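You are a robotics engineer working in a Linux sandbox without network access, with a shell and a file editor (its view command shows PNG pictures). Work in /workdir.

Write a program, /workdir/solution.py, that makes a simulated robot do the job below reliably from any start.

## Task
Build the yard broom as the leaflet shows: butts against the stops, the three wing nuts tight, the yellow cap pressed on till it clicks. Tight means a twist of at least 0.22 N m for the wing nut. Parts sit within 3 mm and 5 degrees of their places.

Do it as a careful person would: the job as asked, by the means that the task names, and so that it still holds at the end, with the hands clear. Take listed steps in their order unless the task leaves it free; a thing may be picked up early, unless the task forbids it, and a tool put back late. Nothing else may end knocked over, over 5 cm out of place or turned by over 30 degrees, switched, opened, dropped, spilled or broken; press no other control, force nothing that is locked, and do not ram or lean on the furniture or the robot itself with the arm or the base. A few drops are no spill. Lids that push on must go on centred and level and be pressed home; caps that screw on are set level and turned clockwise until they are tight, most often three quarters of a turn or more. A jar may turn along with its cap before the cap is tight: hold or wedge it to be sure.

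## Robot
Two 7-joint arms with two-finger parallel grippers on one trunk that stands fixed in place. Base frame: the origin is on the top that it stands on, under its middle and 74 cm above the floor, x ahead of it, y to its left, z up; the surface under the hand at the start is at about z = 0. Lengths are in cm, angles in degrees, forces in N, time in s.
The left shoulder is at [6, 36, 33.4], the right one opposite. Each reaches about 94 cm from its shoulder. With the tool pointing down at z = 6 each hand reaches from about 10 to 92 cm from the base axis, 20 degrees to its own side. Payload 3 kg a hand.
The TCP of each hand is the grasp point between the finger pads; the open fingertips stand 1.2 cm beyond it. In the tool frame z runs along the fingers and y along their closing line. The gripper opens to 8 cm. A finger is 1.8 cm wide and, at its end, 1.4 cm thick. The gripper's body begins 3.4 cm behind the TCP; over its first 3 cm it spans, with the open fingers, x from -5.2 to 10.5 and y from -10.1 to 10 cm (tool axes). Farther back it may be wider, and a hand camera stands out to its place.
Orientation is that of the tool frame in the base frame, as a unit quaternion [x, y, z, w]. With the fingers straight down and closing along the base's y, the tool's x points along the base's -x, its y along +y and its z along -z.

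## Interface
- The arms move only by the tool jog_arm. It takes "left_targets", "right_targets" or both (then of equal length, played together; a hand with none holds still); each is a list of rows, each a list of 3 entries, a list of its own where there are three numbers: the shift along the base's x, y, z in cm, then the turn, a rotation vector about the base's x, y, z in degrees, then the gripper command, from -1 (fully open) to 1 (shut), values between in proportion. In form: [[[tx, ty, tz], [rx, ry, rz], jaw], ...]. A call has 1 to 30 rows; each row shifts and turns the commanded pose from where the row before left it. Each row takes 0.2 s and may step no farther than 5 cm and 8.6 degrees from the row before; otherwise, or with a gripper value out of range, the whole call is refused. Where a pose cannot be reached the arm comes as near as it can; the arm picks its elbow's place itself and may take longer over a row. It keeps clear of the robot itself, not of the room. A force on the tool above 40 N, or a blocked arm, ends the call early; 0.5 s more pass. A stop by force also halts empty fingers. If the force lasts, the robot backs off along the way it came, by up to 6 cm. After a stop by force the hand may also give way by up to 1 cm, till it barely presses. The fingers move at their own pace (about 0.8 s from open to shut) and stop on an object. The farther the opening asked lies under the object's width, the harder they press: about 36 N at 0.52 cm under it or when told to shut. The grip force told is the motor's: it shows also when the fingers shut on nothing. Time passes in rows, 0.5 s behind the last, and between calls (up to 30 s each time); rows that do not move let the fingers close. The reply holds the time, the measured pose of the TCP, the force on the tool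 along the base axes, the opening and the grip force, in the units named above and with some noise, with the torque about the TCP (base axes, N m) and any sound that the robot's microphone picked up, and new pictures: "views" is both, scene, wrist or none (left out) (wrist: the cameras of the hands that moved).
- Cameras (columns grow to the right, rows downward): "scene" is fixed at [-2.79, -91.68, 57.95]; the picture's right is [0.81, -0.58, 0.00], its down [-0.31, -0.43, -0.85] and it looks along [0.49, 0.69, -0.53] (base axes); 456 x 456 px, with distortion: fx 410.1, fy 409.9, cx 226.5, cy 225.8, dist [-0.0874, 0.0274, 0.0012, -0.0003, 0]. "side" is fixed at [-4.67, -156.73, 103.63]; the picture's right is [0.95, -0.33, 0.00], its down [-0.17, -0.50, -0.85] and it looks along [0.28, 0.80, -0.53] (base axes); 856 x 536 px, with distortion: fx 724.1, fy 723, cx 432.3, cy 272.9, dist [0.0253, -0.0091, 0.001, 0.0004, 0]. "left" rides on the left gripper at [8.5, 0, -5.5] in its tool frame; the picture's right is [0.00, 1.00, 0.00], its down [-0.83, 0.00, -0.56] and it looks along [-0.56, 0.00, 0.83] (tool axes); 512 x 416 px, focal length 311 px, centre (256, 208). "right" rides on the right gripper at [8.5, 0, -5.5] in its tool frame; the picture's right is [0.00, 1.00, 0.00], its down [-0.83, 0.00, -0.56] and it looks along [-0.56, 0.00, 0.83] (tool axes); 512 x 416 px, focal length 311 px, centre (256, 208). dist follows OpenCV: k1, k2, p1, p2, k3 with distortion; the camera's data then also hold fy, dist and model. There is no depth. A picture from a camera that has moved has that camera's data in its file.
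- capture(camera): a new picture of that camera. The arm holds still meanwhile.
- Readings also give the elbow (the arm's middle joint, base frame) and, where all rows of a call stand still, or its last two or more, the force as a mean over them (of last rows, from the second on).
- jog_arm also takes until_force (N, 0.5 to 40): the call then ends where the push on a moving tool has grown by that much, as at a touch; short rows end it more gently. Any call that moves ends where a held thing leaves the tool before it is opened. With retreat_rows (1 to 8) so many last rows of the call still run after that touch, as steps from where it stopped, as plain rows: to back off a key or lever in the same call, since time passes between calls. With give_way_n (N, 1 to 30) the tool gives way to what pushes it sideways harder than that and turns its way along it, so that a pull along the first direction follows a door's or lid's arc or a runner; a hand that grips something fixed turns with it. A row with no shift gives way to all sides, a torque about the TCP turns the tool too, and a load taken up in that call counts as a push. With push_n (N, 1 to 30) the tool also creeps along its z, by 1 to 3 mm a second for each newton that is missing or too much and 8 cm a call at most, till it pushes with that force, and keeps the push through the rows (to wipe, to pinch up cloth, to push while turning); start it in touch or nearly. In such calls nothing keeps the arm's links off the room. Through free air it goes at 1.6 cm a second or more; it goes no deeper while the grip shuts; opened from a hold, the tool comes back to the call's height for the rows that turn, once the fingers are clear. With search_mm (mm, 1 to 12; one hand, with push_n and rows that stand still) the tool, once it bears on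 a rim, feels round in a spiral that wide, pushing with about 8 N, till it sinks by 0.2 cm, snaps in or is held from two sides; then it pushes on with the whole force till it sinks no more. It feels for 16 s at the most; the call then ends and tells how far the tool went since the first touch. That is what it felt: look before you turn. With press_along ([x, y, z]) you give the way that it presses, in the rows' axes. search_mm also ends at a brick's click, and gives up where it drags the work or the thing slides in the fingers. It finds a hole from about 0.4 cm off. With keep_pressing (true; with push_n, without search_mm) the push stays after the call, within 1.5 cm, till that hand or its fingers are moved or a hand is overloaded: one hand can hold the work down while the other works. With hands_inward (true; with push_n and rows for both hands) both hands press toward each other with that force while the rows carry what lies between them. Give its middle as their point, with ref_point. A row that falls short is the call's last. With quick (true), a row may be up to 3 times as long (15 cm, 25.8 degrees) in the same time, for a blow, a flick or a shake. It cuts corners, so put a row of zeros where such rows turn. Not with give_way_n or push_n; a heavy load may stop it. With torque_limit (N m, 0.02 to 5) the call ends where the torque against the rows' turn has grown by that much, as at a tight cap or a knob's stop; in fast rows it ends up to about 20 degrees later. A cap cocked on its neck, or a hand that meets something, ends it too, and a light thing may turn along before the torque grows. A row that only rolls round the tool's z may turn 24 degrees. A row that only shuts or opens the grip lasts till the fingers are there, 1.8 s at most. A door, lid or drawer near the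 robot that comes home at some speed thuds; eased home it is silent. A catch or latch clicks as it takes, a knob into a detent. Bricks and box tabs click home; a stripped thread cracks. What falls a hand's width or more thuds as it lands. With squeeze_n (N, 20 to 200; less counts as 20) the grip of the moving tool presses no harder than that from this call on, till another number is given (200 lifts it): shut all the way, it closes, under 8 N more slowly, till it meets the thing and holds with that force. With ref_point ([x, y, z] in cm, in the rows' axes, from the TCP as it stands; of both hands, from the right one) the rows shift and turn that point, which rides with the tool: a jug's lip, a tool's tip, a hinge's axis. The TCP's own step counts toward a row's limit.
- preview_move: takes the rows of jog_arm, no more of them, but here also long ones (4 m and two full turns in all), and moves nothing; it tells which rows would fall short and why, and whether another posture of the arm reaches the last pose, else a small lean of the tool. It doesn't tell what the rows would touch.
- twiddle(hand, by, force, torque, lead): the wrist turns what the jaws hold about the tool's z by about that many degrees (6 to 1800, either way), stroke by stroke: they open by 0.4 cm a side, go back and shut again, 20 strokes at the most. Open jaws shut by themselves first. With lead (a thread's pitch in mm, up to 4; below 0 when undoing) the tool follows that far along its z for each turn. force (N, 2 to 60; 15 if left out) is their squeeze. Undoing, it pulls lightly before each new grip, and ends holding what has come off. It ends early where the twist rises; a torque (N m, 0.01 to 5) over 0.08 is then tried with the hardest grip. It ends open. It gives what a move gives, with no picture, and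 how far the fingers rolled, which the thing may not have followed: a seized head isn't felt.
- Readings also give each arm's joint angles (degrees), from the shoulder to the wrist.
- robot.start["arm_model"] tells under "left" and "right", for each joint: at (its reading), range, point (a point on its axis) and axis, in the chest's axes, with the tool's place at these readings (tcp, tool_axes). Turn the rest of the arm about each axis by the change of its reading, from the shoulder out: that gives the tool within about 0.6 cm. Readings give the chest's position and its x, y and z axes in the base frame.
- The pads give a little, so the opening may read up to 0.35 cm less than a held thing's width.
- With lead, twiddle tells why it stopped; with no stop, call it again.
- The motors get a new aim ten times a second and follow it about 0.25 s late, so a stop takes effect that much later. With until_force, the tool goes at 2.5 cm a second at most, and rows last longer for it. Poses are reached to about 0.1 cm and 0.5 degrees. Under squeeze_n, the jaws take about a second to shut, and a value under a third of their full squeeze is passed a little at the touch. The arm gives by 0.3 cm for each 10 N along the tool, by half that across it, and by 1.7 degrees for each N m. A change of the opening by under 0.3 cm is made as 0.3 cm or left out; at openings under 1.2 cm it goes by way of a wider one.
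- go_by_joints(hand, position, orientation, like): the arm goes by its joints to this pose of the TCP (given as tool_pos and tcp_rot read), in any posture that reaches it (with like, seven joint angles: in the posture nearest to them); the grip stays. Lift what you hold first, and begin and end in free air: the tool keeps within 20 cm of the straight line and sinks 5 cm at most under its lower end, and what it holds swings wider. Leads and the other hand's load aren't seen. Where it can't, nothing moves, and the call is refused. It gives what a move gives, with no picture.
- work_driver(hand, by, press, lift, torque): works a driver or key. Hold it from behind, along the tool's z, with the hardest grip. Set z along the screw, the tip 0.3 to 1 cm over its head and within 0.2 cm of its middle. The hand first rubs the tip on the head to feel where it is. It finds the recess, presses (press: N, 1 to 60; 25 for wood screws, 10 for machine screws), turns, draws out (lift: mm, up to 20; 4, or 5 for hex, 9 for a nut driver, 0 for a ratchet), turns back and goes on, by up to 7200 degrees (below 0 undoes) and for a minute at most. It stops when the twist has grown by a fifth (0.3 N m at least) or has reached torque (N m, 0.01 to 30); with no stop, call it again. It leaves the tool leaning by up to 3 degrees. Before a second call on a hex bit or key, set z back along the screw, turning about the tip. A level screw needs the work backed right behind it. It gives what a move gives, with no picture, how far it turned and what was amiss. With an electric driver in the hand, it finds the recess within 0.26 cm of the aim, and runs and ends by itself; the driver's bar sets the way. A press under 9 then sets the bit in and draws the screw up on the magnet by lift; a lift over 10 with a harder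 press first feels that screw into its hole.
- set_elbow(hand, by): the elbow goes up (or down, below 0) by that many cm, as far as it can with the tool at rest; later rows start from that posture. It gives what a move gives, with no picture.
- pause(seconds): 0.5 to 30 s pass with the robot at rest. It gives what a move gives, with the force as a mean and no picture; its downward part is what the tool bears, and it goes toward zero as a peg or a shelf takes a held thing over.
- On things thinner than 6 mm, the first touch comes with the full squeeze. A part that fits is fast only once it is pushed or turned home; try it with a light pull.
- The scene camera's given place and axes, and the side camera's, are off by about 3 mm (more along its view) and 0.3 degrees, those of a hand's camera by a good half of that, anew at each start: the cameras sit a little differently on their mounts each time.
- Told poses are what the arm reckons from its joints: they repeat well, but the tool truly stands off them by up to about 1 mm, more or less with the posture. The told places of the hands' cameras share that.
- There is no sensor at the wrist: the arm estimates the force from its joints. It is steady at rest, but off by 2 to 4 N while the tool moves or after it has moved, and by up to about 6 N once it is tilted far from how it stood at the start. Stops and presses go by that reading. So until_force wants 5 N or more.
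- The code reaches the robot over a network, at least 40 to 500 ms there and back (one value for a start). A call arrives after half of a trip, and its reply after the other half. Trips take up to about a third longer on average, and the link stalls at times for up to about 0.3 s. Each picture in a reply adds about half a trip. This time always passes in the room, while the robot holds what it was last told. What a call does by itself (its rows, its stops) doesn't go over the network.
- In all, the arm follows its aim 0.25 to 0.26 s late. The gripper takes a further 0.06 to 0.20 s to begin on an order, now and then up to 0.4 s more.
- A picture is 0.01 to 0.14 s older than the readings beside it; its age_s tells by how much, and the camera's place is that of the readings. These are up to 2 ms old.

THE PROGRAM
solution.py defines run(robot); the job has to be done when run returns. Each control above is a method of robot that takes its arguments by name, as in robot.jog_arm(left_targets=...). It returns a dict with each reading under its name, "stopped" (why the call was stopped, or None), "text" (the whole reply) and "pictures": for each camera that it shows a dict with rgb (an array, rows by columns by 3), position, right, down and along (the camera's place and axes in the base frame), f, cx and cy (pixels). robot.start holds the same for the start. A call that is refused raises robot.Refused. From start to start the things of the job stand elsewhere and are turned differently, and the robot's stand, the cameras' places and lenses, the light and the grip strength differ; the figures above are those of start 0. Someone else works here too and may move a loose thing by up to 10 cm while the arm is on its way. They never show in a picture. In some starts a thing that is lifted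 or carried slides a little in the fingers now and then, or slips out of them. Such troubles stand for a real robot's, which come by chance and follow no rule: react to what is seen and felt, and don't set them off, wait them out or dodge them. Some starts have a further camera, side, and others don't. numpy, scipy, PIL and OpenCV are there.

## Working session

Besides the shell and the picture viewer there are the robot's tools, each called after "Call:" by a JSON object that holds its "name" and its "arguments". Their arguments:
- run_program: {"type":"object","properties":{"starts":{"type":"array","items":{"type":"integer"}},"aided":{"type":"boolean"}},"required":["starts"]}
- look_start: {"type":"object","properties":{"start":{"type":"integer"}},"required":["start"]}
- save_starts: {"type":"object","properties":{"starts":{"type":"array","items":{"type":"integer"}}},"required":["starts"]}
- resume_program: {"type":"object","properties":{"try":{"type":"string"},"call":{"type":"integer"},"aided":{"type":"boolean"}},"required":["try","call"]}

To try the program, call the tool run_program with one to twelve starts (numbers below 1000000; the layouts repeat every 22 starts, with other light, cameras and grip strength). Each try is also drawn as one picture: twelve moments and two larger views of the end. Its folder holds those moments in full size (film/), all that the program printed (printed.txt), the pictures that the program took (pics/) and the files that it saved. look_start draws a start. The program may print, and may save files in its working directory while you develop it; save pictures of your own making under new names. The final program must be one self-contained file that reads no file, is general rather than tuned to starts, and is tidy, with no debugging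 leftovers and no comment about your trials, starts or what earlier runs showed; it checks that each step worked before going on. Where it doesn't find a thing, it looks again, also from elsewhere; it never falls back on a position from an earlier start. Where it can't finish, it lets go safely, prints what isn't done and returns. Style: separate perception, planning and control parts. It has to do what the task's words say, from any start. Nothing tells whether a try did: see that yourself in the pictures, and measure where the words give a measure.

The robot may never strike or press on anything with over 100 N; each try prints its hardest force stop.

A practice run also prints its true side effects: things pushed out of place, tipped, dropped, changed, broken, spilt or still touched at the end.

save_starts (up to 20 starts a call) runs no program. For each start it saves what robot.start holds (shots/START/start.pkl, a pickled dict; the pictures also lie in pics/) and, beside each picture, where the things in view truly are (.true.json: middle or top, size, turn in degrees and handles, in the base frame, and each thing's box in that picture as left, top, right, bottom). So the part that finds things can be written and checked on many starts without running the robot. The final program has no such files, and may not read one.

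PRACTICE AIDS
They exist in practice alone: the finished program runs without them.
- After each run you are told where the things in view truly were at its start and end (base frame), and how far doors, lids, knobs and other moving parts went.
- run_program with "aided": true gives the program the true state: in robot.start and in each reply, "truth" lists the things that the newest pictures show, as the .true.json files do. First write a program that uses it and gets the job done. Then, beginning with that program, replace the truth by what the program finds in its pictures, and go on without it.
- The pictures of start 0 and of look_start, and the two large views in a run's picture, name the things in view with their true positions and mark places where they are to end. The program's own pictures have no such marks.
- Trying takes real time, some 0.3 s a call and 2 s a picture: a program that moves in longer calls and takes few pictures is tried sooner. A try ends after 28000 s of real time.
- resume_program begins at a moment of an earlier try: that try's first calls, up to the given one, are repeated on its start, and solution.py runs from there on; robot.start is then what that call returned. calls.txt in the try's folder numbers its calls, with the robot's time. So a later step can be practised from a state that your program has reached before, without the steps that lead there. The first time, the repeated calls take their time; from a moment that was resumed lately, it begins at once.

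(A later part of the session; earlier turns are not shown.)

```bash
cd /workdir && ls && wc -l src/*.py dev/*.py
```

```text
build.py
dev
montage.py
pics
runs
shots
solution.py
src
start0
t1.py
tmp
truths.py
    89 src/p00_head.py
   200 src/p10_shapes.py
   236 src/p20_view.py
   265 src/p30_find.py
   776 src/p40_plan.py
   132 src/p50_control.py
   225 src/p60_handle.py
   301 src/p70_job.py
    75 dev/ba.py
    38 dev/ba2.py
    23 dev/ba3.py
    38 dev/ba4.py
    35 dev/ba5.py
    27 dev/ba_shell.py
    23 dev/e1.py
    28 dev/e2.py
    28 dev/e3.py
    25 dev/e4.py
    25 dev/e5.py
    35 dev/e6.py
    21 dev/e7.py
    39 dev/e8.py
    12 dev/e9.py
    42 dev/explib.py
    12 dev/full.py
    84 dev/hooks.py
     4 dev/last.py
    21 dev/mosaic.py
  2224 dev/prog.py
     6 dev/show.py
     5 dev/stock.py
    10 dev/t.py
    36 dev/tl.py
    37 dev/vis.py
  5177 total
```

```bash
cd /workdir && cat src/p00*.py src/p10*.py
```

```text
"""Build the yard broom of the leaflet with two arms and their hand cameras.

Lengths are in cm, angles in degrees, forces in N. The file has five parts: the
shapes of the things, perception, planning, control, and the steps of the job.
"""
import contextlib
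import copy
import functools
import itertools
from collections import namedtuple

import cv2
import numpy as np
from scipy import ndimage
from scipy.spatial.transform import Rotation

EX, EY, EZ = np.eye(3)


class Trouble(Exception):
    """A step did not work out; the message tells what was seen or felt."""


class NoWay(Trouble):
    """A hand cannot get to where it was sent, and has not set out."""


def unit(v):
    v = np.asarray(v, float)
    return v / np.maximum(np.linalg.norm(v, axis=-1, keepdims=True), 1e-12)


def wrap(angle, period=360.0):
    return (angle + period / 2) % period - period / 2


def heading(v):
    return float(np.degrees(np.arctan2(v[1], v[0])))


def level(yaw):
    """The level unit vector with this heading."""
    return np.array([np.cos(np.radians(yaw)), np.sin(np.radians(yaw)), 0.0])


def turn(vector):
    """Rotation matrix of a rotation vector in degrees."""
    return cv2.Rodrigues(np.radians(np.asarray(vector, float)))[0]


def turn_vector(matrix):
    return np.degrees(Rotation.from_matrix(matrix).as_rotvec())


class Pose:
    """A rigid motion: rotation matrix R, then shift p."""

    def __init__(self, p=(0, 0, 0), R=None):
        self.p = np.array(p, float)
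        self.R = np.eye(3) if R is None else np.array(R, float)

    @staticmethod
    def flat(x, y, z, yaw):
        return Pose((x, y, z), turn(yaw * EZ))

    @property
    def yaw(self):
        return heading(self.R[:, 0])

    def __call__(self, points):
        return np.asarray(points, float) @ self.R.T + self.p

    def __matmul__(self, other):
        return Pose(self(other.p), self.R @ other.R)

    def inv(self):
        return Pose(-self.R.T @ self.p, self.R.T)

    def shifted(self, shift):
        return Pose(self.p + shift, self.R)

    def varied(self, change):
        """The pose after a shift change[:3] and a turn change[3:], both in its own axes."""
        return self @ Pose(change[:3], turn(change[3:6]))


def tool_pose(p, yaw=0.0, pitch=0.0, roll=0.0):
    """Fingers down, the camera looking along yaw; pitch > 0 points the fingers that way too."""
    return Pose(p, turn(yaw * EZ) @ turn(-pitch * EY) @ turn(roll * EX) @ np.diag([-1.0, 1.0, -1.0]))


# ======================================================================================
# Shapes of the things. Each is a function of the eye's place, in the thing's own axes,
# and lists the edges that show from there. The named cue is stronger on an edge's left.
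# ======================================================================================

Edge = namedtuple("Edge", "points tangents cue")

# Shell and cover: origin on the underside, x toward the handle.
OUTLINE = np.array([(-7.4, -12), (0.95, -12), (7.4, -2.33), (7.4, 2.33), (0.95, 12), (-7.4, 12)])
STUDS = np.array([(-3.915, 10.61, 0), (-3.915, -10.61, 0), (4.195, 0, 0)])
SHELL_FLOOR, STUD_TOP, STUD_RADIUS, HOLE_RADIUS = 0.6, 4.8, 0.3, 0.35
FAN_CENTRE, FAN_STEP, STOP_RADIUS, STOP_THICK, STOP_TOP = 52.9, 2.37, 53.28, 0.53, 2.19
COVER_THICK, KNOB_X, KNOB_WIDTH, KNOB_TOP = 0.6, -3.915, 2.0, 2.2
# Clamp bar: origin on its top face, y along it. The tray's origin is its middle, x toward the bar.
BAR_HALF, BAR_THICK, BAR_ON_TRAY = (1.3, 11.8), 0.3, (2.94, 0.0, 2.3)
TRAY_HALF, TRAY_TOP = (4.8, 13.5), 0.8
WASHERS_ON_TRAY = [(-2.7, y, 1.9) for y in (1.5, 6.5, 11.5)]
WASHER_RADIUS, WASHER_THICK = 1.08, 0.2
# Bundle, handle, grip and cap: x along the axis, from the butt, the thick end or the mouth.
BUNDLE_LENGTH, BUTT_RADIUS, TIP_RADIUS, TIE, TIE_RADIUS = 35.0, 0.9, 1.5, (9.5, 11.3), 1.1
HANDLE_LENGTH, HANDLE_STEP, HANDLE_RADIUS, SPIGOT_RADIUS, HANDLE_HOLE = 33.0, 20.0, 1.2, 1.0, 3.1
GRIP_LENGTH, GRIP_RADIUS = 11.0, 1.47
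CAP_BODY, CAP_LENGTH, CAP_RADIUS, CAP_DEPTH = 2.3, 4.3, 1.4, 2.0
# Wing nut: origin on its underside, z along the thread, the wings along x.
BOSS_RADIUS, BOSS_HEIGHT, WING_HALF, THREAD_PITCH = 0.7, 0.9, 0.14, 0.1
WING = np.array([(0.7, 0.3), (1.12, 0.5), (1.7, 1.3), (1.65, 1.7), (1.45, 1.9), (1.2, 1.88), (0.87, 1.74),
                 (0.56, 0.9)])
# The leaflet's board: origin at the middle of its foot, x away from the reader.
LEAFLET_HALF, LEAFLET_LEAN = 21.0, 58.0


def line(a, b, count, cue, margin=0.07):
    a, b = np.array(a, float), np.array(b, float)
    share = np.linspace(margin, 1 - margin, count)[:, None]
    return Edge(a + share * (b - a), np.tile(unit(b - a), (count, 1)), cue)


def arc(centre, radius, count, cue, start=0.0, end=360.0, e1=EX, e2=EY):
    angle = np.radians(start + (np.arange(count) + 0.5) / count * (end - start))[:, None]
    spoke = np.cos(angle) * e1 + np.sin(angle) * e2
    tangent = np.sign(end - start) * (np.cos(angle) * e2 - np.sin(angle) * e1)
    return Edge(np.asarray(centre) + radius * spoke, tangent, cue)


def polygon(corners, z, spacing, cue):
    """The sides of a level polygon whose corners run anticlockwise."""
    return [line((*a, z), (*b, z), max(3, int(np.linalg.norm(b - a) / spacing)), cue)
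            for a, b in zip(corners, np.roll(corners, -1, axis=0))]


def rectangle(half_x, half_y, centre=(0, 0)):
    return np.array([(-1, -1), (1, -1), (1, 1), (-1, 1)]) * (half_x, half_y) + centre


def eye_axes(a, axis, eye):
    """Across the axis: the direction to the eye, the one at right angles, and the distance."""
    toward = eye - a - axis * ((eye - a) @ axis)
    return unit(toward), np.cross(axis, unit(toward)), np.linalg.norm(toward)


def flanks(a, b, radius_a, radius_b, eye, count, cue):
    """The two outlines of a round rod from a to b."""
    a, b = np.array(a, float), np.array(b, float)
    near, side, distance = eye_axes(a, unit(b - a), eye)
    lean = min(radius_a / max(distance, 1e-6), 0.95)
    right, left = (lean * near + sign * np.sqrt(1 - lean ** 2) * side for sign in (1, -1))
    return [line(a + radius_a * right, b + radius_b * right, count, cue),
            line(b + radius_b * left, a + radius_a * left, count, cue)]


def rod_end(centre, outward, radius, eye, count, cue, spread=60.0):
    """The part of a rod's end that stands against the background."""
    centre = np.array(centre, float)
    near, side, _ = eye_axes(centre, outward, eye)
    if (eye - centre) @ outward > 0:
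        return arc(centre, radius, count, cue, -spread, spread, -near, -side)
    return arc(centre, radius, count, cue, spread, -spread, near, side)


def stud_edges(eye, foot):
    edges = []
    for stud in STUDS:
        edges += flanks(stud + foot * EZ, stud + (STUD_TOP - 0.1) * EZ, STUD_RADIUS, STUD_RADIUS,
                        eye, 5, "any")
        edges.append(arc(stud + STUD_TOP * EZ, 0.2, 8, "any"))
    return edges


def stud_shape(eye):
    """The end of one stud, from its top: its grey is warmer than the blue of the cover."""
    return (flanks(-1.1 * EZ, -0.1 * EZ, STUD_RADIUS, STUD_RADIUS, eye, 5, "warm")
            + [rod_end(-0.1 * EZ, EZ, STUD_RADIUS, eye, 12, "warm", 85)])


def ring_shape(eye):
    """The rim of a washer that lies on the cover."""
    return [arc((0, 0, 0), WASHER_RADIUS, 36, "blue", 360, 0)]


def shell_shape(eye):
    edges = polygon(OUTLINE, SHELL_FLOOR, 0.6, "blue")
    for radius in (STOP_RADIUS, STOP_RADIUS - STOP_THICK):
        edges.append(arc((FAN_CENTRE, 0, STOP_TOP), radius, 24, "any", 171, 189))
    for y in (-1.67, -1.29, 1.29, 1.67):
        edges.append(line((1.25, y, 1.88), (7.17, y, 1.88), 8, "any"))
    return edges + stud_edges(eye, 3.0)


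def cover_shape(eye):
    holes = [arc(stud + COVER_THICK * EZ, HOLE_RADIUS, 12, "dark") for stud in STUDS]
    return polygon(OUTLINE, COVER_THICK, 0.6, "blue") + holes


def bar_shape(eye):
    holes = [arc((0, stud[1], 0), HOLE_RADIUS, 16, "any") for stud in STUDS[:2]]
    return polygon(rectangle(*BAR_HALF), 0.0, 0.35, "any") + holes


def tray_shape(eye):
    """The three sides that the bar does not hide, and the bar."""
    sides = polygon(rectangle(*TRAY_HALF), TRAY_TOP, 0.4, "warm")
    return sides[:1] + sides[2:] + polygon(rectangle(*BAR_HALF, BAR_ON_TRAY[:2]), BAR_ON_TRAY[2], 0.8, "any")


def washer_shape(eye):
    return [arc(-0.05 * EZ, WASHER_RADIUS, 36, "any"), arc((0, 0, 0), 0.33, 16, "any")]


def bundle_shape(eye):
    """From close by, the stripes of the sticks drown all but the tie. Its ends are less exact than the butt."""
    start, end = TIE[0] * EX, TIE[1] * EX
    close = np.hypot(eye[1], eye[2]) < 8.0
    tie = (flanks(start, end, TIE_RADIUS, TIE_RADIUS, eye, 12 if close else 4, "green")
           + [rod_end(centre, outward, 1.0, eye, 12 if close else 3, "green", 45)
              for centre, outward in ((start, -EX), (end, EX))])
    if close:
        return tie
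    return (tie + flanks((0, 0, 0), start, BUTT_RADIUS, BUTT_RADIUS, eye, 16, "warm")
            + flanks(end, BUNDLE_LENGTH * EX, BUTT_RADIUS, TIP_RADIUS - 0.05, eye, 30, "warm")
            + [rod_end((0, 0, 0), -EX, BUTT_RADIUS, eye, 20, "warm")])


def handle_shape(eye):
    step, end = HANDLE_STEP * EX, HANDLE_LENGTH * EX
    return (flanks((0, 0, 0), step, HANDLE_RADIUS, HANDLE_RADIUS, eye, 36, "warm")
            + flanks(step, end, SPIGOT_RADIUS, SPIGOT_RADIUS, eye, 24, "warm")
            + [rod_end((0, 0, 0), -EX, HANDLE_RADIUS, eye, 8, "warm"),
               rod_end(end, EX, SPIGOT_RADIUS, eye, 8, "warm"),
               arc((HANDLE_HOLE, 0, HANDLE_RADIUS - 0.02), HOLE_RADIUS, 20, "dark")])


def grip_shape(eye):
    end = GRIP_LENGTH * EX
    return (flanks((0, 0, 0), end, GRIP_RADIUS, GRIP_RADIUS, eye, 24, "dark")
            + [rod_end((0, 0, 0), -EX, GRIP_RADIUS, eye, 12, "dark", 70),
               rod_end(end, EX, GRIP_RADIUS, eye, 12, "dark", 70)])


def cap_shape(eye):
    end = CAP_BODY * EX
    shoulder = rod_end(end, EX, CAP_RADIUS, eye, 12, "yellow", 85)
    beside_loop = np.r_[0:4, 8:12]
    return (flanks((0, 0, 0), end, CAP_RADIUS, CAP_RADIUS, eye, 10, "yellow")
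            + [rod_end((0, 0, 0), -EX, CAP_RADIUS, eye, 16, "yellow", 75),
               Edge(shoulder.points[beside_loop], shoulder.tangents[beside_loop], "yellow")])


def nut_shape(eye):
    top = BOSS_HEIGHT * EZ
    edges = flanks((0, 0, 0), top, BOSS_RADIUS, BOSS_RADIUS, eye, 4, "any")
    edges.append(rod_end((0, 0, 0), -EZ, BOSS_RADIUS, eye, 8, "any"))
    if unit(eye)[2] > 0.4:
        edges += [arc(top, BOSS_RADIUS, 20, "any"), arc(top, 0.36, 12, "any")]
    else:
        edges.append(rod_end(top, EZ, BOSS_RADIUS, eye, 6, "any", 45))
    for side in (1, -1):
        for (xa, za), (xb, zb) in zip(WING, WING[1:]):
            count = max(1, int(np.hypot(xb - xa, zb - za) / 0.16))
            rim_shows = unit(eye) @ unit((side * (zb - za), 0, xa - xb)) > 0.45
            for y in (WING_HALF, -WING_HALF) if rim_shows else (np.copysign(WING_HALF, eye[1]),):
                edges.append(line((side * xa, y, za), (side * xb, y, zb), count, "any", 0.5 / count))
    return edges


def leaflet_shape(eye):
    foot, up = LEAFLET_HALF * EY, 12.0 * (turn(-LEAFLET_LEAN * EY) @ EX)
    return [line(foot, -foot, 40, "light"), line(-foot, up - foot, 14, "light"),
            line(up + foot, foot, 14, "light")]


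def pads_shape(opening):
    """The black finger pads as the hand's own camera sees them, in the tool's axes."""
    sides = [((0.85, 0.1, 0.942), (0.85, 0.8, 0.942), 8), ((0.896, 0.94, 0.8), (0.896, 0.94, -0.45), 14),
             ((0.55, 0.842, -0.56), (-0.65, 0.842, -0.56), 10),
             ((-0.85, 0.75, -0.592), (-0.85, 0.15, -0.592), 8), ((-0.85, 0.006, -0.5), (-0.85, 0.006, -0.05), 6)]
    out, mirror = opening / 2 * EY, np.array([1, -1, 1])
    return ([line(b + out, a + out, count, "dark") for a, b, count in sides]
            + [line((a + out) * mirror, (b + out) * mirror, count, "dark") for a, b, count in sides])
```

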